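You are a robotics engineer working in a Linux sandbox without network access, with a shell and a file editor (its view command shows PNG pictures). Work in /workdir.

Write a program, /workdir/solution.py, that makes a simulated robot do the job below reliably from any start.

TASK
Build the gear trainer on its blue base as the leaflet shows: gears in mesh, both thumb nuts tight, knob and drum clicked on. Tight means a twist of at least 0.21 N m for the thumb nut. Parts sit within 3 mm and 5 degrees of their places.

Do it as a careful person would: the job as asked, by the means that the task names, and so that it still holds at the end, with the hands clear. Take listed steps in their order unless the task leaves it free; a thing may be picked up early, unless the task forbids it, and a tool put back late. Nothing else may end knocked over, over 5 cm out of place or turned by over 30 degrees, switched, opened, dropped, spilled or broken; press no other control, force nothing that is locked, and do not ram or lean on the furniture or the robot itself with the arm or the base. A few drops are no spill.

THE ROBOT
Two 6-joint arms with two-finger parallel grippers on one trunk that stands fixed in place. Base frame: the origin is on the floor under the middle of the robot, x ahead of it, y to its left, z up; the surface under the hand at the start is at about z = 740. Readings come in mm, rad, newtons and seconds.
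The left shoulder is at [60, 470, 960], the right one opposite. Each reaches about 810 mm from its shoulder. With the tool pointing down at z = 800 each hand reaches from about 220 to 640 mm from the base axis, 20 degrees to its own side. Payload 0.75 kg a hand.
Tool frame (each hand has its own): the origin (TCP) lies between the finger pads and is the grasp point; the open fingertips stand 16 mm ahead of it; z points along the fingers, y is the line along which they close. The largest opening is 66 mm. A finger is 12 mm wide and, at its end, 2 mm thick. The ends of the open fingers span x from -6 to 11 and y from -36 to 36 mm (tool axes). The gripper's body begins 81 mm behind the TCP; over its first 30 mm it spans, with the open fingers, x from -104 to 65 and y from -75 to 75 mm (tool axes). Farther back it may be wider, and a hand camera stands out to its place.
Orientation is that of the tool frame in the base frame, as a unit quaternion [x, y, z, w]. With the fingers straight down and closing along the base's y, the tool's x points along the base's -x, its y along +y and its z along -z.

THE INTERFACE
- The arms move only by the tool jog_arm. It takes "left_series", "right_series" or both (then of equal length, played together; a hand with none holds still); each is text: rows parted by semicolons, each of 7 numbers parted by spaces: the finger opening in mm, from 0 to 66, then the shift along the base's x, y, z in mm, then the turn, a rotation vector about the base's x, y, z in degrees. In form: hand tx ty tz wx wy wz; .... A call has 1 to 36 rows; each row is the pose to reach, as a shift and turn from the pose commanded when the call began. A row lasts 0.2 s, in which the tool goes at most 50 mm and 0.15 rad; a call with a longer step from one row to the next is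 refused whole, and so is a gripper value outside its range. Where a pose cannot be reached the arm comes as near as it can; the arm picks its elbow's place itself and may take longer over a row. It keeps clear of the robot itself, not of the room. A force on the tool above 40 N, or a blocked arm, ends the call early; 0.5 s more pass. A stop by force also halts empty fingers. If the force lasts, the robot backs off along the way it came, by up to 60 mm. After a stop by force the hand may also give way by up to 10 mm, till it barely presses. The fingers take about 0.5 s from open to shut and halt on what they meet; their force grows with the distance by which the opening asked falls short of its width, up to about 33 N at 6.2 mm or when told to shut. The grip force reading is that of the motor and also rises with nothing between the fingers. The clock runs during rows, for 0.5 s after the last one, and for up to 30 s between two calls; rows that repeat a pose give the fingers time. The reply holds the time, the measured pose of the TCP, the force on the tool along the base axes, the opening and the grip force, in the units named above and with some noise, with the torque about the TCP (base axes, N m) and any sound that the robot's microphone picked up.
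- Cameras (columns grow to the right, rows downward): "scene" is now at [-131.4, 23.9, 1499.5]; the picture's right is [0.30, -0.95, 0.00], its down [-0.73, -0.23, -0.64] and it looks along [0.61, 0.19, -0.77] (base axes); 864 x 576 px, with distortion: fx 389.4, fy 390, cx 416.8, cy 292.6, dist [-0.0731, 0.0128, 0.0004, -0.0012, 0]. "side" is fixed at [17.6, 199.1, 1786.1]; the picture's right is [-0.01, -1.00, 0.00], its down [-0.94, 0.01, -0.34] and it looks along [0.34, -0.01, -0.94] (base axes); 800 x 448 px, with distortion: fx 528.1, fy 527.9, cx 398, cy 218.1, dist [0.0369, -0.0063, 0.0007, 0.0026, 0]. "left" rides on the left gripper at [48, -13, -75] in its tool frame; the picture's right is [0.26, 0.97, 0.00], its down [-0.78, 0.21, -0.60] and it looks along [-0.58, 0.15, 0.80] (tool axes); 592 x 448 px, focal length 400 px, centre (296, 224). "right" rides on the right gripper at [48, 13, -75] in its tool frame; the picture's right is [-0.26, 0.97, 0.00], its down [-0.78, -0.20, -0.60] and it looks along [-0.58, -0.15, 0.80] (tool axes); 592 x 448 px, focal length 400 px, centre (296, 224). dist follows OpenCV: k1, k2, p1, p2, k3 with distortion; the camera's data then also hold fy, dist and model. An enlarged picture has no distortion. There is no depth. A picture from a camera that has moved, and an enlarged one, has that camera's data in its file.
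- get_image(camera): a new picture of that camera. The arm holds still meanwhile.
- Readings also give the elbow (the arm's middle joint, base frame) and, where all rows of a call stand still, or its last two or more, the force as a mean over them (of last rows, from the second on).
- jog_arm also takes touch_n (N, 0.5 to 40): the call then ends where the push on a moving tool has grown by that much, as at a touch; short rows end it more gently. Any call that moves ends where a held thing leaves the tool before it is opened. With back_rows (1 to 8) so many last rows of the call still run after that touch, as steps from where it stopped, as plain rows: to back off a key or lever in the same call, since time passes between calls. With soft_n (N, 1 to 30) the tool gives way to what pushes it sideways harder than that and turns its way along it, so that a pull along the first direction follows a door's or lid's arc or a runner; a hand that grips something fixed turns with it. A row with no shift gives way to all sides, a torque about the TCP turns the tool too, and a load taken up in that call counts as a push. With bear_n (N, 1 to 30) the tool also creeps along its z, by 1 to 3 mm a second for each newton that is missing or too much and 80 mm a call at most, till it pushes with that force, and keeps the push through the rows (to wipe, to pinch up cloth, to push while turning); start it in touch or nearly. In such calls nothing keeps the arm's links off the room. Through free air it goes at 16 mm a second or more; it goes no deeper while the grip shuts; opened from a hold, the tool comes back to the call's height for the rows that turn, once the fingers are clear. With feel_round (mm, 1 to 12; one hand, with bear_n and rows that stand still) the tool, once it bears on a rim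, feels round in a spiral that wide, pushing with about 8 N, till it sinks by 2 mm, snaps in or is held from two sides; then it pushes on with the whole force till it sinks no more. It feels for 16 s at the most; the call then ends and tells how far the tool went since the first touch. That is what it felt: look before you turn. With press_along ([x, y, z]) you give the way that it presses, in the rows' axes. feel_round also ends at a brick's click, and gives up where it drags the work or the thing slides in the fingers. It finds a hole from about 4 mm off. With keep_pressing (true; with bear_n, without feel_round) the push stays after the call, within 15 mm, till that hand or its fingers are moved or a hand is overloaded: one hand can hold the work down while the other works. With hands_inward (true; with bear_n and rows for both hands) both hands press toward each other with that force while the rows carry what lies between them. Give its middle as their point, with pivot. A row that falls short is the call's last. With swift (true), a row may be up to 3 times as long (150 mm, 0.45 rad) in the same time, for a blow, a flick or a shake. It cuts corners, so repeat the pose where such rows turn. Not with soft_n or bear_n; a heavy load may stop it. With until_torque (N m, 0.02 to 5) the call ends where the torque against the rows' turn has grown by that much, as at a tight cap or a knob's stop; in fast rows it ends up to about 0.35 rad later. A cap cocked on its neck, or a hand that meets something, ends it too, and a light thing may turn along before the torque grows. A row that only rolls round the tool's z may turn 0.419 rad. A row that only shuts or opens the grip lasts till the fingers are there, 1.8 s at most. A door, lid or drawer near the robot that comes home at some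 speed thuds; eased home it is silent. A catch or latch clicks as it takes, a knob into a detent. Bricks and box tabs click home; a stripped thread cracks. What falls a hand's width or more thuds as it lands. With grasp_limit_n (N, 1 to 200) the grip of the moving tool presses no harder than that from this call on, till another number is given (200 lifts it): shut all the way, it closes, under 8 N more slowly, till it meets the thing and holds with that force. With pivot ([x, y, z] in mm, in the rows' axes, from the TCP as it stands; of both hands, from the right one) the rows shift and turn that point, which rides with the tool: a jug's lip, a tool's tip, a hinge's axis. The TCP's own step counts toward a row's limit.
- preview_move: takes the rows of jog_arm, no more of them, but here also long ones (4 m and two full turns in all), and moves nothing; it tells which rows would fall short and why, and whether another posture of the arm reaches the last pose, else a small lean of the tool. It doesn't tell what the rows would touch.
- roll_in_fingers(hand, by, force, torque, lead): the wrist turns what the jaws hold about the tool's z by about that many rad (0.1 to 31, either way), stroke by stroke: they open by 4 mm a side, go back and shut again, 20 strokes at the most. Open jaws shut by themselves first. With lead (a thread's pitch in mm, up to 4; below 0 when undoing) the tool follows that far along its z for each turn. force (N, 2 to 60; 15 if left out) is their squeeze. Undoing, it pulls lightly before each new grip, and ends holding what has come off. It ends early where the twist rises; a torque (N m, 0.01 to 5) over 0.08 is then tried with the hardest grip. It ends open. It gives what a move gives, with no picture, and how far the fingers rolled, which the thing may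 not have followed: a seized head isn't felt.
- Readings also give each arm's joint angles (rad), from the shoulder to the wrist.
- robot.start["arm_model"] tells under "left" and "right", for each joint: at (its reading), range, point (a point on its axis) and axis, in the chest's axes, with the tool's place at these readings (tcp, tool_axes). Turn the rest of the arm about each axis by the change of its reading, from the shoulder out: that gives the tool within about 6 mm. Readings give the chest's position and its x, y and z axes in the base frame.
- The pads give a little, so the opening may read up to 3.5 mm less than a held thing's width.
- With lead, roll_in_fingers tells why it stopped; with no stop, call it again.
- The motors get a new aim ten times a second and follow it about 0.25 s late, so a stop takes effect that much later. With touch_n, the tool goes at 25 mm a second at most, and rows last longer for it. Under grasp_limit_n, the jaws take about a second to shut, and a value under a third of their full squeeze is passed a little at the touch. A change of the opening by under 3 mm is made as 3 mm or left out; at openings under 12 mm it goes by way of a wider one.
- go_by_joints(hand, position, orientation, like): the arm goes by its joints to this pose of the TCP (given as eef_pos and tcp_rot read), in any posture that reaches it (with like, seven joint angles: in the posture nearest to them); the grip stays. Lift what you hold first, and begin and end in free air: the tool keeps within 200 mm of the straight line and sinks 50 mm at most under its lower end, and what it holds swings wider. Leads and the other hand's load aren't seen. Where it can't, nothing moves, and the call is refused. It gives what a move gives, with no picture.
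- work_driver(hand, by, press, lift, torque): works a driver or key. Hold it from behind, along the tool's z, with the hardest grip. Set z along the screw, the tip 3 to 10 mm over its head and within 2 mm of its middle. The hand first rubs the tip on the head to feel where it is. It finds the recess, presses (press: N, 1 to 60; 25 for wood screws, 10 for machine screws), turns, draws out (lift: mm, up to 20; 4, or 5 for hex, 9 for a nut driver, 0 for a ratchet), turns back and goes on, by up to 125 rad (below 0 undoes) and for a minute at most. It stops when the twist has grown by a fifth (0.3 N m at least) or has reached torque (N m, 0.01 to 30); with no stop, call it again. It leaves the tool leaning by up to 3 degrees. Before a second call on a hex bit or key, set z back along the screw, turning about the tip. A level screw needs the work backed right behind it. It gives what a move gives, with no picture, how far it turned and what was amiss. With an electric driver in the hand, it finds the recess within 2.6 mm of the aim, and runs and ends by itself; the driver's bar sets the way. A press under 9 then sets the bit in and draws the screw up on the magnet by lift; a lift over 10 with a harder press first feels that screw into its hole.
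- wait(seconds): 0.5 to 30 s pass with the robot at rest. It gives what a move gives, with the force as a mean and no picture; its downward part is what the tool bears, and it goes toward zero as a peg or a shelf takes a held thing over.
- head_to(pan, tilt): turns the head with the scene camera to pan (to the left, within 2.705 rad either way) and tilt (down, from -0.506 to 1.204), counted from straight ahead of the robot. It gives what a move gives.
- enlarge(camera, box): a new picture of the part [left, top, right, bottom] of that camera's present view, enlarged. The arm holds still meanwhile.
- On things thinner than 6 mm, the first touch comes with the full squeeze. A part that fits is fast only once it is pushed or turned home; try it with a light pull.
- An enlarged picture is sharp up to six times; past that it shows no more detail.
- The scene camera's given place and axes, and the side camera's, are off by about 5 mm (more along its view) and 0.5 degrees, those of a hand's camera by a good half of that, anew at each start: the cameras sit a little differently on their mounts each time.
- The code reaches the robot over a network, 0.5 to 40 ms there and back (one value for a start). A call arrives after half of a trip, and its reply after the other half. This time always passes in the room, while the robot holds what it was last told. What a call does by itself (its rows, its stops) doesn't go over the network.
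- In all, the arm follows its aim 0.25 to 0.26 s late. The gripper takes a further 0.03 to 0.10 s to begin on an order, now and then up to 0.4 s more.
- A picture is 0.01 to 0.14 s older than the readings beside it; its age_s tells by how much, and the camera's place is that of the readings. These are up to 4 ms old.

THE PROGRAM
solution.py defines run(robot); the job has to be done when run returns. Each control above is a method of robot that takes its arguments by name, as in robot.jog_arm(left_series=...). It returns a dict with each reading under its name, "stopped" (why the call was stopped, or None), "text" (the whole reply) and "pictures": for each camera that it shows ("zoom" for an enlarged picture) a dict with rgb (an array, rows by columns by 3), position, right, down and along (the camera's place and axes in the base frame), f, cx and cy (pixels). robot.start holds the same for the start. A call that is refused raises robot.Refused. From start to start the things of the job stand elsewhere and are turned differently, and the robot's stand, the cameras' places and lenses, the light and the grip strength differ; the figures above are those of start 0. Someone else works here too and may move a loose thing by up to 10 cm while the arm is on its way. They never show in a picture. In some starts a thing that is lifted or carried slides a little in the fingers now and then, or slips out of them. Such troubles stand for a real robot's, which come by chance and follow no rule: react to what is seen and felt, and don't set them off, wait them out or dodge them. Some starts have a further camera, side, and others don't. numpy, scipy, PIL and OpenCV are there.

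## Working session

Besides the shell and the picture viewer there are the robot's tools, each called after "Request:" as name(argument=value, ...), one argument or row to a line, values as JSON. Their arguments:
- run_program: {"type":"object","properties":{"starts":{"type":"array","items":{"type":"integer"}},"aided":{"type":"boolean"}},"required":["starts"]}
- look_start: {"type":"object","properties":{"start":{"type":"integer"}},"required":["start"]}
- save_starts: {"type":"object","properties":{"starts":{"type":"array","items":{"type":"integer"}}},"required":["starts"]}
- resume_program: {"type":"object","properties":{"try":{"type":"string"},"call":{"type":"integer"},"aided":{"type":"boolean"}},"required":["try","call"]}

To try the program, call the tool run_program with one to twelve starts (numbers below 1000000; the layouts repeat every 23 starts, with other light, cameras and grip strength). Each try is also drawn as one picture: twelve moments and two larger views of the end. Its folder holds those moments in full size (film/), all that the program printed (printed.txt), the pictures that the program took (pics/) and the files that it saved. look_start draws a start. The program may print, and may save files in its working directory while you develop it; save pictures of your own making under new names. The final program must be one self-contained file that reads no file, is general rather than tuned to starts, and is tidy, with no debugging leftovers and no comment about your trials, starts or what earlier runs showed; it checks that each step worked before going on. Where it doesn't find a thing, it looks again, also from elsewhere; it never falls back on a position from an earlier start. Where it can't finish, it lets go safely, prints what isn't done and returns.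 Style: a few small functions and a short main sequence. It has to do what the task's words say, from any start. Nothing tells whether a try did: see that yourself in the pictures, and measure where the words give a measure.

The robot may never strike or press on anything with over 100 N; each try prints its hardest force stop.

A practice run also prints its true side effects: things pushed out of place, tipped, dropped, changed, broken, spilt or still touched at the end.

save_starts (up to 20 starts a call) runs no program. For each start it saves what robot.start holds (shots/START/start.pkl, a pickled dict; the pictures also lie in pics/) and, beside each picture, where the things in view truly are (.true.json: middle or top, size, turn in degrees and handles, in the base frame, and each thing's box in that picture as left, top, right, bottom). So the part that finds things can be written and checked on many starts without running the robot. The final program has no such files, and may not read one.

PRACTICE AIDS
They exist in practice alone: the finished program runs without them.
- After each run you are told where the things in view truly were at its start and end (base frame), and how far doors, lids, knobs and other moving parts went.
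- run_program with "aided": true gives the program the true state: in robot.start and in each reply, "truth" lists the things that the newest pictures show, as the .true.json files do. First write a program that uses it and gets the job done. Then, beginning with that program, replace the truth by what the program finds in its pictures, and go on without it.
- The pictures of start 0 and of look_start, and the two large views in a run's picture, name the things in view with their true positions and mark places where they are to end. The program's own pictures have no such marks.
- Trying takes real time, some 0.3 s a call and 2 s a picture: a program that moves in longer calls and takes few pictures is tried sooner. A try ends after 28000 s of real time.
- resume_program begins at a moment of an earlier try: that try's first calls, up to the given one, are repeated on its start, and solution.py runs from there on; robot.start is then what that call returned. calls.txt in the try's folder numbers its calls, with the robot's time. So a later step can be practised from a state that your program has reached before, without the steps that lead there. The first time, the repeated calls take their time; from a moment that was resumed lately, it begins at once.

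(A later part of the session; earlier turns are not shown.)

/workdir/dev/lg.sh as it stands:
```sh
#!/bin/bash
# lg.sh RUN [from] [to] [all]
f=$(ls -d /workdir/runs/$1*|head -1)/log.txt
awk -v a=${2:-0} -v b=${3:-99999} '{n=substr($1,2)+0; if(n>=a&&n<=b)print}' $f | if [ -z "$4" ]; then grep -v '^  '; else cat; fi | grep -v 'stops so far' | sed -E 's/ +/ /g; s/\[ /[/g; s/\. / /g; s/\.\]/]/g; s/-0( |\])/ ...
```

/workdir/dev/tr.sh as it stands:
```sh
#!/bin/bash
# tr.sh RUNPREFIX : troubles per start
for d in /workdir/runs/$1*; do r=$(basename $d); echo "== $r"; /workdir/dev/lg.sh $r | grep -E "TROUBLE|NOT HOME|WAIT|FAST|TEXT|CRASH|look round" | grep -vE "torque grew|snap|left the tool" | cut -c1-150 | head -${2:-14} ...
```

Request:
run_program(
  starts=[208,209,210,211,212,213,214,215,216,217,218,225],
)

```text
start 208: the program ran to its end; ended at 1590 s after 744 calls; force stops 0; side effects: none; picture: runs/052_start208/film.png
truly, at the start (base frame, mm): brass bush middle [239.0, 271.0, 748.0], turned -106.0 degrees; brass bush middle [401.0, 433.0, 748.0], turned -141.0 degrees; brass bush middle [569.0, 236.0, 748.0], turned 49.0 degrees; brass bush middle [604.0, 365.0, 748.0], turned -137.0 degrees; brass bush middle [358.0, 253.0, 748.0], turned 134.0 degrees; brass bush middle [283.0, 417.0, 748.0], turned -121.0 degrees; red gear shaft middle [315.0, 160.0, 756.0], turned -49.0 degrees; white gear shaft middle [314.0, 336.0, 776.0], turned 71.0 degrees; green gear shaft middle [573.0, 140.0, 782.0], turned 31.0 degrees; bearing bridge middle [259.0, 18.0, 745.0], turned 98.0 degrees; spacer pillar middle [608.0, 17.0, 762.0], turned -61.0 degrees; spacer pillar middle [371.0, -353.0, 762.0], turned -176.0 degrees; thumb nut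 middle [253.0, -292.0, 747.0], turned -144.0 degrees; thumb nut middle [539.0, 34.0, 747.0], turned 7.0 degrees; hand knob middle [436.0, -265.0, 748.0], turned -120.0 degrees; output drum middle [652.0, -110.0, 748.0], turned 38.0 degrees
truly, at the end (base frame, mm): brass bush middle [447.0, 12.0, 811.0], turned -30.0 degrees; brass bush middle [447.0, 108.0, 757.0], turned -177.0 degrees; brass bush middle [447.0, 12.0, 757.0], turned 16.0 degrees; brass bush middle [447.0, 60.0, 757.0], turned -171.0 degrees; brass bush middle [447.0, 60.0, 811.0], turned 155.0 degrees; brass bush middle [447.0, 108.0, 811.0], turned -85.0 degrees; red gear shaft middle [447.0, 108.0, 792.0], turned -74.0 degrees; white gear shaft middle [447.0, 60.0, 786.0], turned 79.0 degrees; green gear shaft middle [447.0, 12.0, 792.0], turned 7.0 degrees; bearing bridge middle [447.0, 60.0, 806.0], turned 90.0 degrees; spacer pillar middle [447.0, 164.0, 780.0], turned -147.0 degrees; spacer pillar middle [447.0, -44.0, 780.0], turned 168.0 degrees; thumb nut middle [447.0, -44.0, 818.0], turned 129.0 degrees; thumb nut middle [447.0, 164.0, 818.0], turned -50.0 degrees; hand knob middle [447.0, 108.0, 831.0], turned 151.0 degrees; output drum middle [447.0, 12.0, 831.0], turned 86.0 degrees

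start 209: the program ran to its end; ended at 1573 s after 701 calls; force stops 0; side effects: none; picture: runs/052_start209/film.png
truly, at the start (base frame, mm): brass bush middle [416.0, 200.0, 748.0], turned -61.0 degrees; brass bush middle [257.0, 417.0, 748.0], turned 90.0 degrees; brass bush middle [484.0, 241.0, 748.0], turned 59.0 degrees; brass bush middle [286.0, 270.0, 748.0], turned 35.0 degrees; brass bush middle [540.0, 44.0, 748.0], turned 55.0 degrees; brass bush middle [358.0, -38.0, 748.0], turned -80.0 degrees; red gear shaft middle [683.0, 296.0, 782.0], turned -129.0 degrees; white gear shaft middle [585.0, 180.0, 776.0], turned 15.0 degrees; green gear shaft middle [491.0, 439.0, 782.0], turned -29.0 degrees; bearing bridge middle [295.0, 116.0, 745.0], turned -64.0 degrees; spacer pillar middle [556.0, -68.0, 762.0], turned 38.0 degrees; spacer pillar middle [506.0, -55.0, 762.0], turned -76.0 degrees; thumb nut middle [300.0, -265.0, 747.0], turned 47.0 degrees; thumb nut middle [463.0, -103.0, 747.0], turned -4.0 degrees; hand knob middle [297.0, -104.0, 748.0], turned 37.0 degrees; output drum middle [450.0, -242.0, 748.0], turned 8.0 degrees
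truly, at the end (base frame, mm): brass bush middle [447.0, 108.0, 757.0], turned -55.0 degrees; brass bush middle [447.0, 108.0, 811.0], turned 124.0 degrees; brass bush middle [447.0, 60.0, 811.0], turned 109.0 degrees; brass bush middle [447.0, 12.0, 811.0], turned 59.0 degrees; brass bush middle [447.0, 12.0, 757.0], turned -111.0 degrees; red gear shaft middle [447.0, 108.0, 792.0], turned -171.0 degrees; white gear shaft middle [447.0, 60.0, 786.0], turned -76.0 degrees; green gear shaft middle [447.0, 12.0, 792.0], turned -98.0 degrees; bearing bridge middle [447.0, 60.0, 806.0], turned -90.0 degrees; spacer pillar middle [447.0, -44.0, 780.0], turned 47.0 degrees; spacer pillar middle [447.0, 163.0, 780.0], turned -21.0 degrees; thumb nut middle [447.0, 164.0, 818.0], turned 94.0 degrees; thumb nut middle [447.0, -44.0, 818.0], turned -8.0 degrees; hand knob middle [447.0, 108.0, 831.0], turned 62.0 degrees; output drum middle [447.0, 12.0, 831.0], turned 66.0 degrees; red lead middle [309.0, -540.0, 743.0]
Trying again: the white gear isn't where it was

start 210: the program ran to its end; ended at 1451 s after 657 calls; force stops 0; side effects: none; picture: runs/052_start210/film.png
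truly, at the start (base frame, mm): brass bush middle [271.0, 302.0, 748.0], turned -65.0 degrees; brass bush middle [305.0, 433.0, 748.0], turned -118.0 degrees; brass bush middle [231.0, 50.0, 748.0], turned -100.0 degrees; brass bush middle [617.0, 256.0, 748.0], turned 46.0 degrees; brass bush middle [295.0, 360.0, 748.0], turned -35.0 degrees; brass bush middle [556.0, 186.0, 748.0], turned -20.0 degrees; red gear shaft middle [384.0, 244.0, 782.0], turned 178.0 degrees; white gear shaft middle [576.0, 112.0, 776.0], turned 106.0 degrees; green gear shaft middle [483.0, 442.0, 782.0], turned -164.0 degrees; bearing bridge middle [580.0, -72.0, 745.0], turned -87.0 degrees; spacer pillar middle [505.0, -327.0, 762.0], turned -176.0 degrees; spacer pillar middle [546.0, -223.0, 762.0], turned -84.0 degrees; thumb nut middle [336.0, -142.0, 747.0], turned 73.0 degrees; thumb nut middle [284.0, 147.0, 747.0], turned -143.0 degrees; hand knob middle [349.0, -266.0, 748.0], turned 22.0 degrees; output drum middle [462.0, -203.0, 748.0], turned -76.0 degrees
truly, at the end (base frame, mm): brass bush middle [447.0, 108.0, 757.0], turned -74.0 degrees; brass bush middle [447.0, 12.0, 811.0], turned -79.0 degrees; brass bush middle [447.0, 59.0, 811.0], turned -12.0 degrees; brass bush middle [447.0, 12.0, 757.0], turned 16.0 degrees; brass bush middle [447.0, 108.0, 811.0], turned -65.0 degrees; brass bush middle [447.0, 60.0, 757.0], turned -39.0 degrees; red gear shaft middle [447.0, 107.0, 792.0], turned 167.0 degrees; white gear shaft middle [448.0, 60.0, 786.0], turned 99.0 degrees; green gear shaft middle [447.0, 12.0, 792.0], turned 138.0 degrees; bearing bridge middle [447.0, 60.0, 806.0], turned -90.0 degrees; spacer pillar middle [447.0, 164.0, 780.0], turned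 -109.0 degrees; spacer pillar middle [447.0, -44.0, 780.0], turned -64.0 degrees; thumb nut middle [447.0, -44.0, 818.0], turned 95.0 degrees; thumb nut middle [447.0, 164.0, 818.0], turned -114.0 degrees; hand knob middle [447.0, 107.0, 831.0], turned -132.0 degrees; output drum middle [447.0, 12.0, 831.0], turned -29.0 degrees

start 211: the program ran to its end; ended at 1572 s after 681 calls; force stops 3, the hardest at 40 N; side effects: none; picture: runs/052_start211/film.png
truly, at the start (base frame, mm): brass bush middle [357.0, -13.0, 748.0], turned -100.0 degrees; brass bush middle [376.0, 121.0, 748.0], turned 128.0 degrees; brass bush middle [535.0, -51.0, 748.0], turned -79.0 degrees; brass bush middle [261.0, 256.0, 748.0], turned -17.0 degrees; brass bush middle [528.0, -187.0, 748.0], turned -116.0 degrees; brass bush middle [352.0, -98.0, 748.0], turned 131.0 degrees; red gear shaft middle [536.0, 4.0, 756.0], turned -37.0 degrees; white gear shaft middle [616.0, 176.0, 772.0], turned -143.0 degrees; green gear shaft middle [446.0, 234.0, 770.0], turned -146.0 degrees; bearing bridge middle [253.0, -9.0, 745.0], turned 77.0 degrees; spacer pillar middle [363.0, -168.0, 762.0], turned -8.0 degrees; spacer pillar middle [541.0, -533.0, 762.0], turned 147.0 degrees; thumb nut middle [368.0, -347.0, 747.0], turned 55.0 degrees; thumb nut middle [359.0, -287.0, 747.0], turned -55.0 degrees; hand knob middle [595.0, -278.0, 748.0], turned 81.0 degrees; output drum middle [599.0, -194.0, 748.0], turned 115.0 degrees
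truly, at the end (base frame, mm): brass bush middle [447.0, -92.0, 757.0], turned -105.0 degrees; brass bush middle [447.0, -92.0, 811.0], turned 52.0 degrees; brass bush middle [447.0, -140.0, 811.0], turned -100.0 degrees; brass bush middle [447.0, -188.0, 811.0], turned -55.0 degrees; brass bush middle [447.0, -188.0, 757.0], turned -111.0 degrees; brass bush middle [447.0, -140.0, 757.0], turned 117.0 degrees; red gear shaft middle [447.0, -92.0, 792.0], turned 135.0 degrees; white gear shaft middle [447.0, -140.0, 786.0], turned 170.0 degrees; green gear shaft middle [447.0, -188.0, 792.0], turned -101.0 degrees; bearing bridge middle [447.0, -140.0, 806.0], turned 90.0 degrees; spacer pillar middle [447.0, -244.0, 780.0], turned -20.0 degrees; spacer pillar middle [447.0, -36.0, 780.0], turned -153.0 degrees; thumb nut middle [447.0, -244.0, 818.0], turned 72.0 degrees; thumb nut middle [447.0, -36.0, 818.0], turned -89.0 degrees; hand knob middle [447.0, -92.0, 831.0], turned 106.0 degrees; output drum middle [447.0, -188.0, 831.0], turned 124.0 degrees
Trying again: the green gear isn't where it was
Trying again: the left arm was stopped on its way

start 212: the program ran to its end; ended at 1523 s after 683 calls; force stops 0; side effects: none; picture: runs/052_start212/film.png
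truly, at the start (base frame, mm): brass bush middle [384.0, 199.0, 748.0], turned -17.0 degrees; brass bush middle [604.0, 167.0, 748.0], turned 60.0 degrees; brass bush middle [440.0, 222.0, 748.0], turned -38.0 degrees; brass bush middle [314.0, 235.0, 748.0], turned -53.0 degrees; brass bush middle [650.0, 405.0, 748.0], turned 109.0 degrees; brass bush middle [337.0, -157.0, 748.0], turned 12.0 degrees; red gear shaft middle [557.0, 101.0, 782.0], turned -49.0 degrees; white gear shaft middle [434.0, 32.0, 776.0], turned 65.0 degrees; green gear shaft middle [494.0, 393.0, 782.0], turned -42.0 degrees; bearing bridge middle [352.0, 11.0, 745.0], turned -89.0 degrees; spacer pillar middle [407.0, -244.0, 762.0], turned 37.0 degrees; spacer pillar middle [438.0, -355.0, 762.0], turned -64.0 degrees; thumb nut middle [416.0, -111.0, 747.0], turned 94.0 degrees; thumb nut middle [486.0, -253.0, 747.0], turned 98.0 degrees; hand knob middle [591.0, -276.0, 748.0], turned 157.0 degrees; output drum middle [640.0, -148.0, 748.0], turned -25.0 degrees
truly, at the end (base frame, mm): brass bush middle [497.0, 58.0, 811.0], turned -63.0 degrees; brass bush middle [497.0, 10.0, 811.0], turned 50.0 degrees; brass bush middle [497.0, 58.0, 757.0], turned -59.0 degrees; brass bush middle [497.0, -39.0, 811.0], turned 93.0 degrees; brass bush middle [497.0, 10.0, 757.0], turned 69.0 degrees; brass bush middle [497.0, -38.0, 757.0], turned 69.0 degrees; red gear shaft middle [497.0, 58.0, 792.0], turned -55.0 degrees; white gear shaft middle [498.0, 9.0, 786.0], turned 70.0 degrees; green gear shaft middle [497.0, -38.0, 792.0], turned 154.0 degrees; bearing bridge middle [497.0, 10.0, 806.0], turned -90.0 degrees; spacer pillar middle [497.0, -94.0, 780.0], turned 67.0 degrees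; spacer pillar middle [497.0, 114.0, 780.0], turned 7.0 degrees; thumb nut middle [497.0, 114.0, 818.0], turned 172.0 degrees; thumb nut middle [497.0, -94.0, 818.0], turned 119.0 degrees; hand knob middle [497.0, 58.0, 831.0], turned 132.0 degrees; output drum middle [497.0, -38.0, 831.0], turned 10.0 degrees
Trying again: the bush isn't where it was

start 213: the program ran to its end; ended at 1550 s after 682 calls; force stops 0; side effects: none; picture: runs/052_start213/film.png
truly, at the start (base frame, mm): brass bush middle [368.0, 270.0, 748.0], turned -99.0 degrees; brass bush middle [271.0, 107.0, 748.0], turned 130.0 degrees; brass bush middle [563.0, 445.0, 748.0], turned -49.0 degrees; brass bush middle [506.0, 229.0, 748.0], turned -101.0 degrees; brass bush middle [249.0, 242.0, 748.0], turned -180.0 degrees; brass bush middle [261.0, -30.0, 748.0], turned 152.0 degrees; red gear shaft middle [374.0, 392.0, 782.0], turned -86.0 degrees; white gear shaft middle [574.0, 103.0, 776.0], turned 43.0 degrees; green gear shaft middle [586.0, 198.0, 782.0], turned -93.0 degrees; bearing bridge middle [341.0, -74.0, 745.0], turned 80.0 degrees; spacer pillar middle [356.0, -249.0, 762.0], turned -76.0 degrees; spacer pillar middle [447.0, -214.0, 762.0], turned -96.0 degrees; thumb nut middle [555.0, -142.0, 747.0], turned -5.0 degrees; thumb nut middle [607.0, -212.0, 747.0], turned 3.0 degrees; hand knob middle [503.0, -221.0, 748.0], turned 38.0 degrees; output drum middle [480.0, -150.0, 748.0], turned -180.0 degrees
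truly, at the end (base frame, mm): brass bush middle [447.0, 108.0, 811.0], turned -109.0 degrees; brass bush middle [447.0, 60.0, 757.0], turned 148.0 degrees; brass bush middle [447.0, 108.0, 757.0], turned -92.0 degrees; brass bush middle [447.0, 12.0, 757.0], turned -119.0 degrees; brass bush middle [447.0, 12.0, 811.0], turned -119.0 degrees; brass bush middle [447.0, 60.0, 811.0], turned -147.0 degrees; red gear shaft middle [447.0, 108.0, 792.0], turned -119.0 degrees; white gear shaft middle [447.0, 60.0, 786.0], turned 36.0 degrees; green gear shaft middle [447.0, 12.0, 792.0], turned -129.0 degrees; bearing bridge middle [447.0, 60.0, 806.0], turned 90.0 degrees; spacer pillar middle [447.0, -44.0, 780.0], turned -86.0 degrees; spacer pillar middle [447.0, 164.0, 780.0], turned -42.0 degrees; thumb nut middle [447.0, 164.0, 818.0], turned 52.0 degrees; thumb nut middle [447.0, -44.0, 818.0], turned 34.0 degrees; hand knob middle [447.0, 108.0, 831.0], turned -5.0 degrees; output drum middle [447.0, 12.0, 831.0], turned -174.0 degrees
Trying again: the bush has moved

start 214: the program ran to its end; ended at 1624 s after 714 calls; force stops 0; side effects: none; picture: runs/052_start214/film.png
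truly, at the start (base frame, mm): brass bush middle [474.0, 188.0, 748.0], turned 130.0 degrees; brass bush middle [335.0, 289.0, 748.0], turned -106.0 degrees; brass bush middle [643.0, 113.0, 748.0], turned 129.0 degrees; brass bush middle [451.0, 411.0, 748.0], turned 57.0 degrees; brass bush middle [710.0, 336.0, 748.0], turned 174.0 degrees; brass bush middle [332.0, 379.0, 748.0], turned 29.0 degrees; red gear shaft middle [577.0, 95.0, 782.0], turned -50.0 degrees; white gear shaft middle [378.0, 161.0, 776.0], turned 65.0 degrees; green gear shaft middle [457.0, 269.0, 782.0], turned 93.0 degrees; bearing bridge middle [339.0, -22.0, 745.0], turned -121.0 degrees; spacer pillar middle [633.0, 21.0, 762.0], turned -173.0 degrees; spacer pillar middle [408.0, -409.0, 762.0], turned 154.0 degrees; thumb nut middle [421.0, -330.0, 747.0], turned -20.0 degrees; thumb nut middle [473.0, -315.0, 747.0], turned -17.0 degrees; hand knob middle [623.0, -145.0, 748.0], turned -31.0 degrees; output drum middle [561.0, -321.0, 748.0], turned 23.0 degrees
truly, at the end (base frame, mm): brass bush middle [497.0, 10.0, 757.0], turned 89.0 degrees; brass bush middle [497.0, -38.0, 757.0], turned 63.0 degrees; brass bush middle [497.0, -38.0, 811.0], turned 112.0 degrees; brass bush middle [497.0, 58.0, 757.0], turned 116.0 degrees; brass bush middle [497.0, 58.0, 811.0], turned 177.0 degrees; brass bush middle [497.0, 10.0, 811.0], turned 140.0 degrees; red gear shaft middle [497.0, 58.0, 792.0], turned -55.0 degrees; white gear shaft middle [497.0, 10.0, 786.0], turned -112.0 degrees; green gear shaft middle [497.0, -38.0, 792.0], turned -77.0 degrees; bearing bridge middle [497.0, 10.0, 806.0], turned -90.0 degrees; spacer pillar middle [497.0, -94.0, 780.0], turned 47.0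 degrees; spacer pillar middle [497.0, 114.0, 780.0], turned -135.0 degrees; thumb nut middle [497.0, 114.0, 818.0], turned -177.0 degrees; thumb nut middle [497.0, -94.0, 818.0], turned -10.0 degrees; hand knob middle [497.0, 58.0, 831.0], turned -21.0 degrees; output drum middle [497.0, -38.0, 831.0], turned 48.0 degrees
Trying again: the white gear slipped out of the fingers

start 215: the program ran to its end; ended at 1449 s after 651 calls; force stops 0; side effects: none; picture: runs/052_start215/film.png
truly, at the start (base frame, mm): brass bush middle [310.0, 212.0, 748.0], turned -145.0 degrees; brass bush middle [322.0, 283.0, 748.0], turned -82.0 degrees; brass bush middle [240.0, 419.0, 748.0], turned 124.0 degrees; brass bush middle [250.0, 59.0, 748.0], turned -71.0 degrees; brass bush middle [609.0, 163.0, 748.0], turned 112.0 degrees; brass bush middle [357.0, 419.0, 748.0], turned -87.0 degrees; red gear shaft middle [524.0, 220.0, 782.0], turned 131.0 degrees; white gear shaft middle [605.0, 344.0, 772.0], turned -109.0 degrees; green gear shaft middle [434.0, 244.0, 770.0], turned -13.0 degrees; bearing bridge middle [345.0, 33.0, 745.0], turned -94.0 degrees; spacer pillar middle [349.0, -266.0, 762.0], turned 118.0 degrees; spacer pillar middle [414.0, -158.0, 762.0], turned 9.0 degrees; thumb nut middle [545.0, 58.0, 747.0], turned -57.0 degrees; thumb nut middle [619.0, -35.0, 747.0], turned -118.0 degrees; hand knob middle [639.0, -167.0, 748.0], turned -84.0 degrees; output drum middle [657.0, -235.0, 748.0], turned 116.0 degrees
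truly, at the end (base frame, mm): brass bush middle [447.0, 60.0, 757.0], turned -111.0 degrees; brass bush middle [447.0, 60.0, 811.0], turned -28.0 degrees; brass bush middle [447.0, 108.0, 811.0], turned 23.0 degrees; brass bush middle [447.0, 12.0, 757.0], turned -14.0 degrees; brass bush middle [447.0, 12.0, 811.0], turned 94.0 degrees; brass bush middle [447.0, 108.0, 757.0], turned -123.0 degrees; red gear shaft middle [447.0, 108.0, 792.0], turned 118.0 degrees; white gear shaft middle [447.0, 60.0, 786.0], turned -90.0 degrees; green gear shaft middle [447.0, 12.0, 792.0], turned 0.0 degrees; bearing bridge middle [447.0, 60.0, 806.0], turned -90.0 degrees; spacer pillar middle [447.0, -44.0, 780.0], turned 75.0 degrees; spacer pillar middle [447.0, 164.0, 780.0], turned 84.0 degrees; thumb nut middle [447.0, 164.0, 818.0], turned -50.0 degrees; thumb nut middle [447.0, -44.0, 818.0], turned -48.0 degrees; hand knob middle [447.0, 108.0, 831.0], turned -40.0 degrees; output drum middle [447.0, 12.0, 831.0], turned 148.0 degrees

start 216: the program ran to its end; ended at 1517 s after 672 calls; force stops 0; side effects: none; picture: runs/052_start216/film.png
truly, at the start (base frame, mm): brass bush middle [299.0, 110.0, 748.0], turned 35.0 degrees; brass bush middle [389.0, 255.0, 748.0], turned -137.0 degrees; brass bush middle [369.0, -177.0, 748.0], turned -56.0 degrees; brass bush middle [357.0, 315.0, 748.0], turned 32.0 degrees; brass bush middle [654.0, 144.0, 748.0], turned 179.0 degrees; brass bush middle [274.0, 215.0, 748.0], turned -159.0 degrees; red gear shaft middle [492.0, 222.0, 765.0], turned 140.0 degrees; white gear shaft middle [547.0, 388.0, 776.0], turned 154.0 degrees; green gear shaft middle [349.0, 396.0, 782.0], turned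 108.0 degrees; bearing bridge middle [374.0, 34.0, 745.0], turned 80.0 degrees; spacer pillar middle [301.0, -165.0, 762.0], turned 101.0 degrees; spacer pillar middle [628.0, -17.0, 762.0], turned 77.0 degrees; thumb nut middle [582.0, -305.0, 747.0], turned -91.0 degrees; thumb nut middle [488.0, -331.0, 747.0], turned -68.0 degrees; hand knob middle [565.0, -191.0, 748.0], turned 118.0 degrees; output drum middle [326.0, -267.0, 748.0], turned 53.0 degrees
truly, at the end (base frame, mm): brass bush middle [497.0, 58.0, 757.0], turned 32.0 degrees; brass bush middle [497.0, 10.0, 757.0], turned 75.0 degrees; brass bush middle [497.0, -38.0, 757.0], turned -143.0 degrees; brass bush middle [497.0, 10.0, 811.0], turned -134.0 degrees; brass bush middle [497.0, -38.0, 811.0], turned 157.0 degrees; brass bush middle [497.0, 58.0, 811.0], turned -99.0 degrees; red gear shaft middle [497.0, 58.0, 792.0], turned -25.0 degrees; white gear shaft middle [497.0, 10.0, 786.0], turned 106.0 degrees; green gear shaft middle [497.0, -38.0, 792.0], turned -82.0 degrees; bearing bridge middle [497.0, 10.0, 806.0], turned 90.0 degrees; spacer pillar middle [497.0, 114.0, 780.0], turned 85.0 degrees; spacer pillar middle [497.0, -94.0, 780.0], turned 135.0 degrees; thumb nut middle [497.0, -94.0, 818.0], turned -61.0 degrees; thumb nut middle [497.0, 114.0, 818.0], turned -124.0 degrees; hand knob middle [497.0, 58.0, 831.0], turned 97.0 degrees; output drum middle [497.0, -38.0, 831.0], turned 132.0 degrees

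start 217: the program ran to its end; ended at 1458 s after 627 calls; force stops 0; side effects: none; picture: runs/052_start217/film.png
truly, at the start (base frame, mm): brass bush middle [437.0, 158.0, 748.0], turned 7.0 degrees; brass bush middle [352.0, -82.0, 748.0], turned 127.0 degrees; brass bush middle [236.0, 168.0, 748.0], turned 123.0 degrees; brass bush middle [290.0, 57.0, 748.0], turned -154.0 degrees; brass bush middle [588.0, -256.0, 748.0], turned 93.0 degrees; brass bush middle [343.0, 4.0, 748.0], turned 136.0 degrees; red gear shaft middle [561.0, -88.0, 782.0], turned 111.0 degrees; white gear shaft middle [654.0, 44.0, 776.0], turned 99.0 degrees; green gear shaft middle [384.0, -5.0, 770.0], turned -23.0 degrees; bearing bridge middle [306.0, -267.0, 745.0], turned -58.0 degrees; spacer pillar middle [470.0, -476.0, 762.0], turned 135.0 degrees; spacer pillar middle [428.0, -440.0, 762.0], turned -87.0 degrees; thumb nut middle [563.0, -365.0, 747.0], turned -168.0 degrees; thumb nut middle [282.0, -618.0, 747.0], turned 52.0 degrees; hand knob middle [405.0, -590.0, 748.0], turned 61.0 degrees; output drum middle [313.0, -437.0, 748.0], turned 119.0 degrees
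truly, at the end (base frame, mm): brass bush middle [447.0, -288.0, 811.0], turned -53.0 degrees; brass bush middle [447.0, -240.0, 757.0], turned 108.0 degrees; brass bush middle [447.0, -192.0, 811.0], turned 154.0 degrees; brass bush middle [447.0, -288.0, 757.0], turned 158.0 degrees; brass bush middle [447.0, -192.0, 757.0], turned 108.0 degrees; brass bush middle [447.0, -240.0, 811.0], turned 106.0 degrees; red gear shaft middle [447.0, -192.0, 792.0], turned 152.0 degrees; white gear shaft middle [447.0, -240.0, 786.0], turned 1.0 degrees; green gear shaft middle [447.0, -288.0, 792.0], turned -37.0 degrees; bearing bridge middle [447.0, -240.0, 806.0], turned -90.0 degrees; spacer pillar middle [447.0, -344.0, 780.0], turned 155.0 degrees; spacer pillar middle [447.0, -136.0, 780.0], turned -52.0 degrees; thumb nut middle [447.0, -136.0, 818.0], turned -132.0 degrees; thumb nut middle [447.0, -344.0, 818.0], turned 111.0 degrees; hand knob middle [447.0, -192.0, 831.0], turned 116.0 degrees; output drum middle [447.0, -288.0, 831.0], turned 126.0 degrees
Trying again: the bridge has moved
Trying again: no hand can bring the bridge to its place

start 218: the program ran to its end; ended at 1451 s after 641 calls; force stops 0; side effects: none; picture: runs/052_start218/film.png
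truly, at the start (base frame, mm): brass bush middle [315.0, 206.0, 748.0], turned 91.0 degrees; brass bush middle [593.0, -39.0, 748.0], turned 75.0 degrees; brass bush middle [318.0, 87.0, 748.0], turned -141.0 degrees; brass bush middle [358.0, -122.0, 748.0], turned -71.0 degrees; brass bush middle [393.0, 187.0, 748.0], turned -63.0 degrees; brass bush middle [409.0, -70.0, 748.0], turned 163.0 degrees; red gear shaft middle [314.0, -244.0, 782.0], turned -116.0 degrees; white gear shaft middle [653.0, 128.0, 772.0], turned -48.0 degrees; green gear shaft middle [449.0, 117.0, 782.0], turned 9.0 degrees; bearing bridge middle [550.0, -451.0, 745.0], turned 91.0 degrees; spacer pillar middle [394.0, -194.0, 762.0], turned -136.0 degrees; spacer pillar middle [372.0, -251.0, 762.0], turned 25.0 degrees; thumb nut middle [623.0, -377.0, 747.0], turned 90.0 degrees; thumb nut middle [608.0, -266.0, 747.0], turned 135.0 degrees; hand knob middle [393.0, -446.0, 748.0], turned 174.0 degrees; output drum middle [646.0, -203.0, 748.0], turned 115.0 degrees
truly, at the end (base frame, mm): brass bush middle [497.0, -238.0, 811.0], turned 150.0 degrees; brass bush middle [497.0, -190.0, 811.0], turned 110.0 degrees; brass bush middle [497.0, -238.0, 757.0], turned 154.0 degrees; brass bush middle [497.0, -190.0, 757.0], turned -87.0 degrees; brass bush middle [497.0, -142.0, 811.0], turned -109.0 degrees; brass bush middle [497.0, -142.0, 757.0], turned 163.0 degrees; red gear shaft middle [497.0, -142.0, 792.0], turned -122.0 degrees; white gear shaft middle [497.0, -190.0, 786.0], turned 110.0 degrees; green gear shaft middle [497.0, -238.0, 792.0], turned 60.0 degrees; bearing bridge middle [497.0, -190.0, 806.0], turned 90.0 degrees; spacer pillar middle [497.0, -86.0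, 780.0], turned -119.0 degrees; spacer pillar middle [497.0, -294.0, 780.0], turned 9.0 degrees; thumb nut middle [497.0, -86.0, 818.0], turned 107.0 degrees; thumb nut middle [497.0, -294.0, 818.0], turned 129.0 degrees; hand knob middle [497.0, -142.0, 831.0], turned 153.0 degrees; output drum middle [497.0, -238.0, 831.0], turned 129.0 degrees

start 225: the program ran to its end; ended at 1966 s after 837 calls; force stops 0; side effects: none; picture: runs/052_start225/film.png
truly, at the start (base frame, mm): brass bush middle [441.0, 46.0, 748.0], turned 123.0 degrees; brass bush middle [474.0, 145.0, 748.0], turned 176.0 degrees; brass bush middle [374.0, 147.0, 748.0], turned 155.0 degrees; brass bush middle [328.0, -132.0, 748.0], turned 52.0 degrees; brass bush middle [446.0, 232.0, 748.0], turned -14.0 degrees; brass bush middle [338.0, -238.0, 748.0], turned -168.0 degrees; red gear shaft middle [620.0, -48.0, 782.0], turned 70.0 degrees; white gear shaft middle [706.0, 97.0, 772.0], turned 140.0 degrees; green gear shaft middle [529.0, 244.0, 782.0], turned -177.0 degrees; bearing bridge middle [424.0, -138.0, 745.0], turned 92.0 degrees; spacer pillar middle [545.0, -351.0, 762.0], turned 3.0 degrees; spacer pillar middle [593.0, -427.0, 762.0], turned -130.0 degrees; thumb nut middle [615.0, -302.0, 747.0], turned 88.0 degrees; thumb nut middle [386.0, -442.0, 747.0], turned -111.0 degrees; hand knob middle [345.0, -334.0, 748.0], turned -135.0 degrees; output drum middle [472.0, -368.0, 748.0], turned 116.0 degrees
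truly, at the end (base frame, mm): brass bush middle [547.0, -188.0, 757.0], turned 93.0 degrees; brass bush middle [547.0, -140.0, 811.0], turned 135.0 degrees; brass bush middle [547.0, -188.0, 811.0], turned 161.0 degrees; brass bush middle [547.0, -140.0, 757.0], turned 56.0 degrees; brass bush middle [547.0, -92.0, 811.0], turned -64.0 degrees; brass bush middle [547.0, -92.0, 757.0], turned 135.0 degrees; red gear shaft middle [547.0, -92.0, 792.0], turned 107.0 degrees; white gear shaft middle [547.0, -140.0, 786.0], turned 170.0 degrees; green gear shaft middle [547.0, -188.0, 792.0], turned -85.0 degrees; bearing bridge middle [546.0, -140.0, 806.0], turned -90.0 degrees; spacer pillar middle [547.0, -36.0, 780.0], turned -107.0 degrees; spacer pillar middle [547.0, -244.0, 780.0], turned -110.0 degrees; thumb nut middle [547.0, -244.0, 818.0], turned 103.0 degrees; thumb nut middle [547.0, -36.0, 818.0], turned 125.0 degrees; hand knob middle [547.0, -92.0, 831.0], turned 164.0 degrees; output drum middle [547.0, -188.0, 831.0], turned 131.0 degrees
Trying again: the red gear slipped out of the fingers
Trying again: the bush slipped out of the fingers
```

```bash
cd /workdir; bash dev/tr.sh 052 12 | grep -v FAST; bash dev/tr.sh 052 30 | grep FAST | cut -c1-120
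```

```text
== 052_start208
== 052_start209
c99 t226 TROUBLE the white gear isn't where it was
== 052_start210
== 052_start211
c115 t276 TEXT stopped in row 3 (left hand): the force on the tool passed its limit at 40 N
c117 t278 TEXT stopped in row 1 (left hand): the force on the tool passed its limit at 40 N
c168 t396 TROUBLE the green gear isn't where it was
c182 t438 TEXT stopped in row 22 (left hand): the force on the tool passed its limit at 40 N
c182 t438 TROUBLE the left arm was stopped on its way
== 052_start212
c87 t204 TROUBLE the bush isn't where it was
== 052_start213
c40 t104 TROUBLE the bush has moved
== 052_start214
c113 t242 TROUBLE the white gear slipped out of the fingers
c124 t262 look round ['white gear'] 0 0
== 052_start215
== 052_start216
== 052_start217
c274 t577 TROUBLE the bridge has moved
c277 t596 TROUBLE no hand can bring the bridge to its place
== 052_start218
c240 t489 WAIT bush [593.8 -42.6 750.9] right 15.62 [347.2 -9.9 740 ]
== 052_start225
c155 t368 TROUBLE the red gear slipped out of the fingers
c158 t377 NOT HOME red gear 25.10 9.30 0.29
c317 t715 TROUBLE the bush slipped out of the fingers
c493 t1036 FAST True [0 0 0 0 0 0 33.2 27 35 ] counted 0.05 seen [0.2 0.1 1 ]
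c662 t1422 FAST True [0 0 0 0 0 0 0 15.2 16.9 35 36.1] counted 0.08 seen [0.1 -0.3 0.5]
c512 t1126 FAST True [0 0 0 0 0 13 0 0 61.2] counted 0.00 seen [-0.2 0.1 0.4]
c630 t1436 FAST True [0 0 0 0 0 0 29.2 36.9] counted 0.05 seen [0.5 -0.2 -0.8]
c445 t950 FAST True [0 0 0 0 0 0 43.2] counted 0.01 seen [0 0.3 1.3]
c541 t1228 FAST True [0 0 0 0 0 0 51.7] counted 0.01 seen [-0.3 0 0.9]
c516 t1182 FAST True [0 0 0 0 0 0 46.1] counted 0.00 seen [-0.1 0.2 0.5]
c619 t1467 FAST True [0 0 0 0 0 0 39.1] counted 0.05 seen [0.3 0.1 1.8]
c487 t1055 FAST True [0 0 0 0 0 0 20.1 38 ] counted 0.13 seen [0 0.1 0.5]
c605 t1368 FAST True [0 0 0 0 0 0 48.9] counted 0.08 seen [0.1 0.4 0.9]
c479 t1062 FAST True [0 0 0 0 0 0 28 31 32.8] counted 0.00 seen [0.4 0.4 -0.5]
c573 t1336 FAST True [0 0 0 0 0 0 46] counted 0.01 seen [-0.4 0.1 0.4]
c522 t1184 FAST True [0 0 0 0 0 0 39.2] counted 0.08 seen [0.2 0.1 0.4]
c636 t1481 FAST True [0 0 0 0 0 0 36.1] counted 0.05 seen [-0.2 0.2 0.9]
c464 t991 FAST True [0 0 0 0 0 0 30.7 40.3] counted 0.07 seen [-0.2 0.3 0.9]
c573 t1285 FAST True [0 0 0 0 0 0 43.9] counted 0.06 seen [0 0.3 1.6]
c506 t1109 FAST True [0 0 0 0 0 0 27.8 37.1] counted 0.10 seen [0.1 0.3 0.1]
c600 t1382 FAST True [0 0 0 0 0 0 47] counted 0.00 seen [-0.1 0.2 1.1]
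c471 t1084 FAST True [0 0 0 0 0 0 38.9] counted 0.00 seen [0.2 0.3 1.1]
c566 t1362 FAST True [0 0 0 0 0 0 30.9 40.1] counted 0.00 seen [-0.3 -0.1 0.6]
c496 t1082 FAST True [0 0 0 0 0 0 30.2 38 ] counted 0.05 seen [0.5 -0.2 -0.8]
c576 t1337 FAST True [0 0 0 0 0 0 46] counted 0.00 seen [0.5 0 1 ]
c682 t1567 FAST True [0 0 0 0 0 0 0 0 0 0 0 0 0 0 0 0 0 0 0 0 0 28.8 28.2 15 14.6 27.1] counted 0.00 seen [0 -0.2 1 ]
c767 t1841 FAST True [0 0 0 0 0 0 48.2] counted 0.00 seen [0.4 -0.2 0.8]
```

```bash
cd /workdir && n=$(grep -n "TROUBLE the green" runs/052_start211/log.txt | head -1 | cut -d: -f1); sed -n "$((n-8)),$((n+62))p" runs/052_start211/log.txt | cut -c1-215
```

```text
c162 t374 sight right red gear span 12.80 rough 0.57 score 0.77 n 156 tilt 0.21 off [ 0.2  0.6  0.4 -0.   0.2  1.5] [ov062 n162]
c162 t374 DONE red gear 0.60 0.44 0.19
c162 t374 CHECKPOINT 5 cpu 125.17
c162 t374 LEG green gear -48.00 [440.8 225.3 769.3] tilt 52.93 left 15.42 [410.   33.8 744.7] lean 2.07 slack 18
  c165 t390 move right free miss [-0.5 -0.9  2.6  0.4 -0.4  0. ] q [10.8  7.   2.9 -7.9 -3.5 12.8] hd [-1 -1  1  1 -1 -1] F [ 7.6 -1.3  1.9] gap 28.80 
  c167 t396 move left free miss [ 0.2 -1.4  2.5  0.   0.   0.1] q [-2.4  0.7  8.4 -0.2 -9.7 -4.6] hd [ 1  1  1  1 -1 -1] F [ 2.2 -0.6  3.4] gap 30.10 
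c168 t396 sight left green gear span 20 rough 0.02 score 0.07 n 205 tilt 50.92 off [ 9.  -9.8  1.1  1.1  1.7 -1. ] [ov063 n168]
c168 t396 sight left green gear span 38.65 rough 0.07 score 0.10 n 132 tilt 57.62 off [-37.7 -23.1  -6.    2.9  -7.1   2.4] [ov064 n168]
c168 t396 TROUBLE the green gear isn't where it was
c168 t396 CHECKPOINT 5 cpu 133.76
  c170 t405 move left free miss [-0.7  3.3 -1.1  0.1 -0.4 -0.1] q [13.8  4.  -7.1  0.5 10.3 15.3] hd [-1 -1  1 -1  1 -1] F [8.2 1.8 0.5] gap 30.10 
  c172 t412 move right free miss [ 0.2  0.9 -1.6 -0.1  0.4  0.1] q [-0.4 -8.5  8.6 -2.5 -7.   2.8] hd [ 1  1  1 -1 -1 -1] F [-0.4 -0.7  3.3] gap 65.90 
c173 t412 sight right base span 2.79 rough 0.61 score 0.85 n 369 tilt 0.02 off [-0.1 -0.2 -0.2  0.   0.   0. ] [ov065 n173]
c173 t412 sight right green gear span 12.77 rough 0.03 score 0.11 n 213 tilt 0.46 off [-0.4  0.2 -5.9 -0.4 -0.2 -2.2] [ov066 n173]
c173 t412 sight right green gear span 37.76 rough 0.08 score 0.27 n 183 tilt 24.49 off [ -8.5  -3.4 -11.7  14.6 -19.7   3.4] [ov067 n173]
  c175 t422 move right free miss [-1.3 -1.   1.5 -0.2 -0.2 -0.1] q [ 2.2  8.  -1.6  2.7 -2.1 -0.1] hd [-1 -1  1 -1  1 -1] F [ 5.5 -0.7  1.2] gap 65.90 
c181 t422 LEG green gear -48.00 [355.3 218.7 770.7] tilt 121.92 left 18.26 [267.3 -79.3 744.7] lean 36.92 slack 18
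c182 t438 TEXT stopped in row 22 (left hand): the force on the tool passed its limit at 40 N (the readings are from after the stop); the commanded pose is now the measured one
  c182 t438 move left free miss [ 26.  -23.1 121.   -7.5  -9.    0.9] q [   1.1   73.   337.   -20.1 -204.6  -31. ] hd [ 1  1  1 -1 -1 -1] F [-6.4  4.8 -5.3] gap 30.10 stopped in row 22 (left hand): the force on the
c182 t438 TROUBLE the left arm was stopped on its way
c182 t438 CHECKPOINT 5 cpu 149.16
c182 t438 LEG green gear -48.00 [355.3 218.7 770.7] tilt 121.92 left 24.26 [267.3 -79.3 744.7] lean 36.92 slack 18
  c183 t451 move left free miss [ 2.2 -0.9  2.3 -0.3 -0.8  0.4] q [ 1.2  6.7  1.   0.9  7.6 -6.8] hd [ 1  1  1 -1 -1 -1] F [ 2.7 -1.5  4.1] gap 30.10 
c184 t451 sight left green gear span 20 rough 0.41 score 0.48 n 203 tilt 120.75 off [ 3.4  1.8 -0.3  0.3 -1.6  1.5] [ov068 n184]
  c185 t455 move left free miss [-1.8  1.3 -1.3  0.4  0.6 -0.2] q [-1.1 -4.9 -0.3  1.7 -7.4  2.4] hd [-1  1 -1 -1 -1 -1] F [-10.2   7.4   4.3] gap 30.10 
c186 t455 sight left green gear span 7.59 rough 0.57 score 0.64 n 80 tilt 122.08 off [-1.3  1.6  0.8  0.9  1.  -0.1] [ov069 n186]
  c187 t456 move left free miss [ 1.2 -0.1 -1.7 -0.2 -0.3 -0.1] q [ 0.6 -2.2  1.   2.   7.3  1.6] hd [-1  1  1 -1 -1 -1] F [ 4.7 -3.5  1.2] gap 30.10 
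  c188 t458 move left free miss [ 0.4  0.3 -0.6  0.2 -0.1 -0. ] q [-0.2 -2.9  3.3  3.  -1.8 -2. ] hd [ 1 -1  1  1 -1 -1] F [ 14.5 -12.   -7.9] gap 30.10 
c189 t459 gripped green gear gap 10.90 force 33.30 in tool [77.6 -0.4 18.3] planned [77.1  0.  18.6]
c189 t459 turn 2.47 clash 0.00
  c191 t466 move left free miss [-1.2  0.3  0.5  0.2  0.1 -0.3] q [-1.1  2.2 -1.4 -4.4 -2.   7.9] hd [ 1  1  1 -1 -1  1] F [ 0.7 -3.4  2.2] gap 10.90 
c192 t466 sight left base span 3.95 rough 0.47 score 0.70 n 131 tilt 0.04 off [-0.1 -0.2 -0.  -0.   0.  -0. ] [ov070 n192]
c192 t466 load left green gear first 0.39 score 0.41 off (tool) [ 0.5 -0.   0.4  0.   0.   0.1] [ov071 n192]
  c193 t468 move left free miss [-0.5  2.7 -3.3  1.1  0.3 -0.1] q [  0.6  -4.6   3.4 -10.7 -15.5  16.9] hd [-1  1  1 -1 -1  1] F [-2.7 10.8  2.8] gap 10.90 
  c194 t469 move left free miss [ 0.5  0.6 -0.1  0.1  0.   0.3] q [ 0.3 -0.6  1.6  0.6 -5.  -2.7] hd [-1 -1  1 -1 -1  1] F [  3.5 -12.3  -7. ] gap 10.90 
c195 t469 sight left base span 2.24 rough 0.43 score 0.66 n 102 tilt 0.05 off [-0.   0.3 -0.2  0.   0.1  0. ] [ov072 n195]
c195 t469 load left green gear first 0.61 score 0.61 off (tool) [-0. -0.  0.  0.  0. -0.] [ov073 n195]
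  c196 t471 move left free miss [-0.  -1.4  1.6 -0.4 -0.   0.3] q [ -1.2   0.4   2.8   4.1   1.5 -10.5] hd [ 1  1  1 -1 -1  1] F [-0.3  1.5  3.5] gap 10.90 
  c197 t473 move left [0. 0. 0.] miss [-0.1 -1.8  1.8 -0.4 -0.1  0.1] q [-1.3 -0.2  5.   2.5  0.3 -5.8] hd [-1  1  1 -1 -1  1] F [-3.8 13.9  3.9] gap 10.90 
  c198 t474 move left [0. 0. 0.] miss [ 0.3 -0.3 -0.1  0.  -0.  -0.2] q [ 0.6 -1.1  1.7 -1.2  0.7  4.2] hd [-1  1  1 -1 -1  1] F [-4.6 15.3  4.7] gap 10.90 
  c200 t477 move left free miss [-0.3 -2.2  2.6 -0.4  0.1  0.2] q [-0.9 -0.6  9.4 -4.6 -3.1 -0.9] hd [-1 -1 -1  1  1 -1] F [ 0.3  0.  -6.8] gap 21.10 
c200 t477 LEG green gear -48.00 [ 289.  -101.   768.7] tilt 52.00 right 1.75 last lean 37.00 slack 18
  c202 t487 move left free miss [-1.1 -1.5  0.8 -0.1 -0.3  0.1] q [-3.   8.7 -4.1 -2.9  0.  -3.9] hd [-1  1 -1  1  1 -1] F [-6.1 -0.9 -5.3] gap 21.10 
  c204 t494 move right free miss [ 1.   1.5 -1.6  0.6 -0.3 -0.2] q [  0.5  -3.2  -2.7 -10.4  11.6  11.7] hd [ 1  1  1  1 -1 -1] F [ 0.  -0.1  3. ] gap 29.80 
c205 t494 sight right green gear span 20 rough 0.31 score 0.65 n 210 tilt 52.95 off [ 0.1 -3.3  0.2  2.6 -1.3  0. ] [ov074 n205]
  c206 t497 move right free miss [ 1.9  0.  -1.2 -0.1  0.4  0.2] q [  3.1 -10.6  13.6   4.  -10.9  -3.1] hd [-1  1  1  1 -1 -1] F [1.4 0.2 3.4] gap 29.80 
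c207 t497 sight right green gear span 5.85 rough 0.58 score 0.66 n 215 tilt 53.02 off [-0.4 -0.4  0.1  0.1 -0.   0.2] [ov075 n207]
  c208 t498 move right free miss [ 1.6 -0.9  0.5 -0.1  0.  -0.1] q [ 3.7 -0.2  3.1  2.9 -3.2 -2.3] hd [ 1  1  1  1 -1 -1] F [3.1 1.1 4. ] gap 29.80 
  c209 t500 move right free miss [-0.6 -0.3  0.8 -0.  -0.1 -0.1] q [-0.7  5.  -5.6 -0.9  4.1 -0.7] hd [ 1  1  1  1 -1 -1] F [1.7 1.4 3.6] gap 29.80 
c210 t501 gripped green gear gap 11.20 force 33.20 in tool [22.2  0.3 81.2] planned [22.7  0.  80.7]
c210 t501 turn 0.40 clash 0.00
  c212 t508 move right free miss [-0.6 -0.5  0.4 -0.4  0.1  0.1] q [-2.1 -0.   2.4  6.4 -8.3 -3. ] hd [ 1  1  1 -1 -1  1] F [ 1.6 -0.2  2.9] gap 11.20 
c213 t508 sight right base span 2.70 rough 0.64 score 0.74 n 91 tilt 0.03 off [-0.  0. -0. -0.  0.  0.] [ov076 n213]
c213 t508 load right green gear first 0.61 score 0.61 off (tool) [-0.1  0.  -0.  -0.   0.1  0.2] [ov077 n213]
  c214 t510 move right free miss [-1.7 -1.1 -0.7  0.   0.  -0.2] q [ -0.3   4.4 -10.1   0.2   5.4  -4.3] hd [-1  1  1 -1 -1  1] F [1.5 1.3 3.3] gap 11.20 
c215 t510 sight right base span 2.00 rough 0.62 score 0.72 n 107 tilt 0.03 off [ 0.1 -0.1  0.  -0.  -0.   0. ] [ov078 n215]
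c215 t510 load right green gear first 0.64 score 0.64 off (tool) [-0.  0. -0. -0.  0. -0.] [ov079 n215]
  c216 t512 move right free miss [ 0.1 -0.8 -1.1 -0.2  0.3 -0. ] q [ 1.7 -3.4  2.6 -1.6 -4.8  2.6] hd [-1  1 -1 -1 -1  1] F [-7.3 -6.4  0.3] gap 11.20 
  c217 t513 move right free miss [ 0.5 -0.3 -0.2  0.1 -0.1  0. ] q [ 1.4  0.5 -2.3 -0.8  5.2  1.9] hd [ 1 -1  1 -1 -1  1] F [10.1  7.8 -4.4] gap 11.20 
  c218 t514 move right [0. 0. 0.] miss [ 0.1 -0.4 -0.3  0.2  0.  -0.1] q [ 2.2  0.9 -3.3 -4.7  5.   3.3] hd [ 1  1  1 -1 -1  1] F [1.  0.2 2.4] gap 11.20 
c218 t514 sink aim 11.50 at [ 0.1 -0.1 11.2  0.2  0.  -0.1] F [1.  0.2 2.4]
  c219 t516 move right [0. 0. 0.] miss [ 6.3 -1.  11.3  0.9 -1.4 -0.7] q [ 8.5 21.1  2.8  3.7  4.6 -7. ] hd [ 1  1  1 -1 -1  1] F [-4.6 -5.5 16.5] gap 11.20 
c219 t516 sink aim -3 at [ 8.3  0.4  8.4  0.9 -1.4 -0.7] F [-4.6 -5.5 16.5]
  c220 t521 move right [0. 0. 0.] miss [-0.6  2.   1.1  0.1 -0.4 -0.3] q [ -6.2   2.3  -1.1   8.7   3.7 -18.1] hd [-1 -1  1  1 -1 -1] F [10.6  8.7 -5.5] gap 11.20 
  c221 t523 move right [0. 0. 0.] miss [ 4.3  0.9  7.   0.8 -1.2 -0.5] q [  2.6  12.5   1.4   6.4   9.6 -11.2] hd [ 1 -1  1  1 -1 -1] F [ 8.2  5.  -2.4] gap 11.20 
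c221 t523 sink aim -3 at [ 6.   2.   4.   0.8 -1.2 -0.5] F [ 8.2  5.  -2.4]
  c222 t528 move right [0. 0. 0.] miss [ 0.8  0.6  0.1 -0.2 -0.1 -0.5] q [ -2.4  -3.2   6.3   8.3  -5.2 -15.5] hd [-1 -1  1  1 -1 -1] F [ 9.1  6.5 -3.9] gap 11.20 
  c223 t529 move right [0. 0. 0.] miss [ 1.1  0.8  2.1 -0.  -0.3 -0.3] q [ -2.2   1.4   5.1   7.9  -4.2 -13. ] hd [-1 -1  1  1 -1 -1] F [ 8.1  6.4 -2. ] gap 11.20 
c223 t529 sink aim -3 at [ 1.5  0.7 -0.9 -0.  -0.3 -0.3] F [ 8.1  6.4 -2. ]
  c224 t530 move right [0. 0. 0.] miss [-0.2 -0.   0.1  0.1  0.   0. ] q [ 0.5  1.  -1.5 -2.8  1.5  2.4] hd [-1 -1  1  1 -1 -1] F [ 7.   5.1 -5.7] gap 11.20 
  c226 t534 move right free miss [-0.3 -0.5  1.1  0.  -0.1  0. ] q [ 0.1  4.1 -3.1  1.4  0.7 -0.8] hd [-1 -1 -1  1  1 -1] F [ 0.7  1.2 -7.6] gap 21.10 
```

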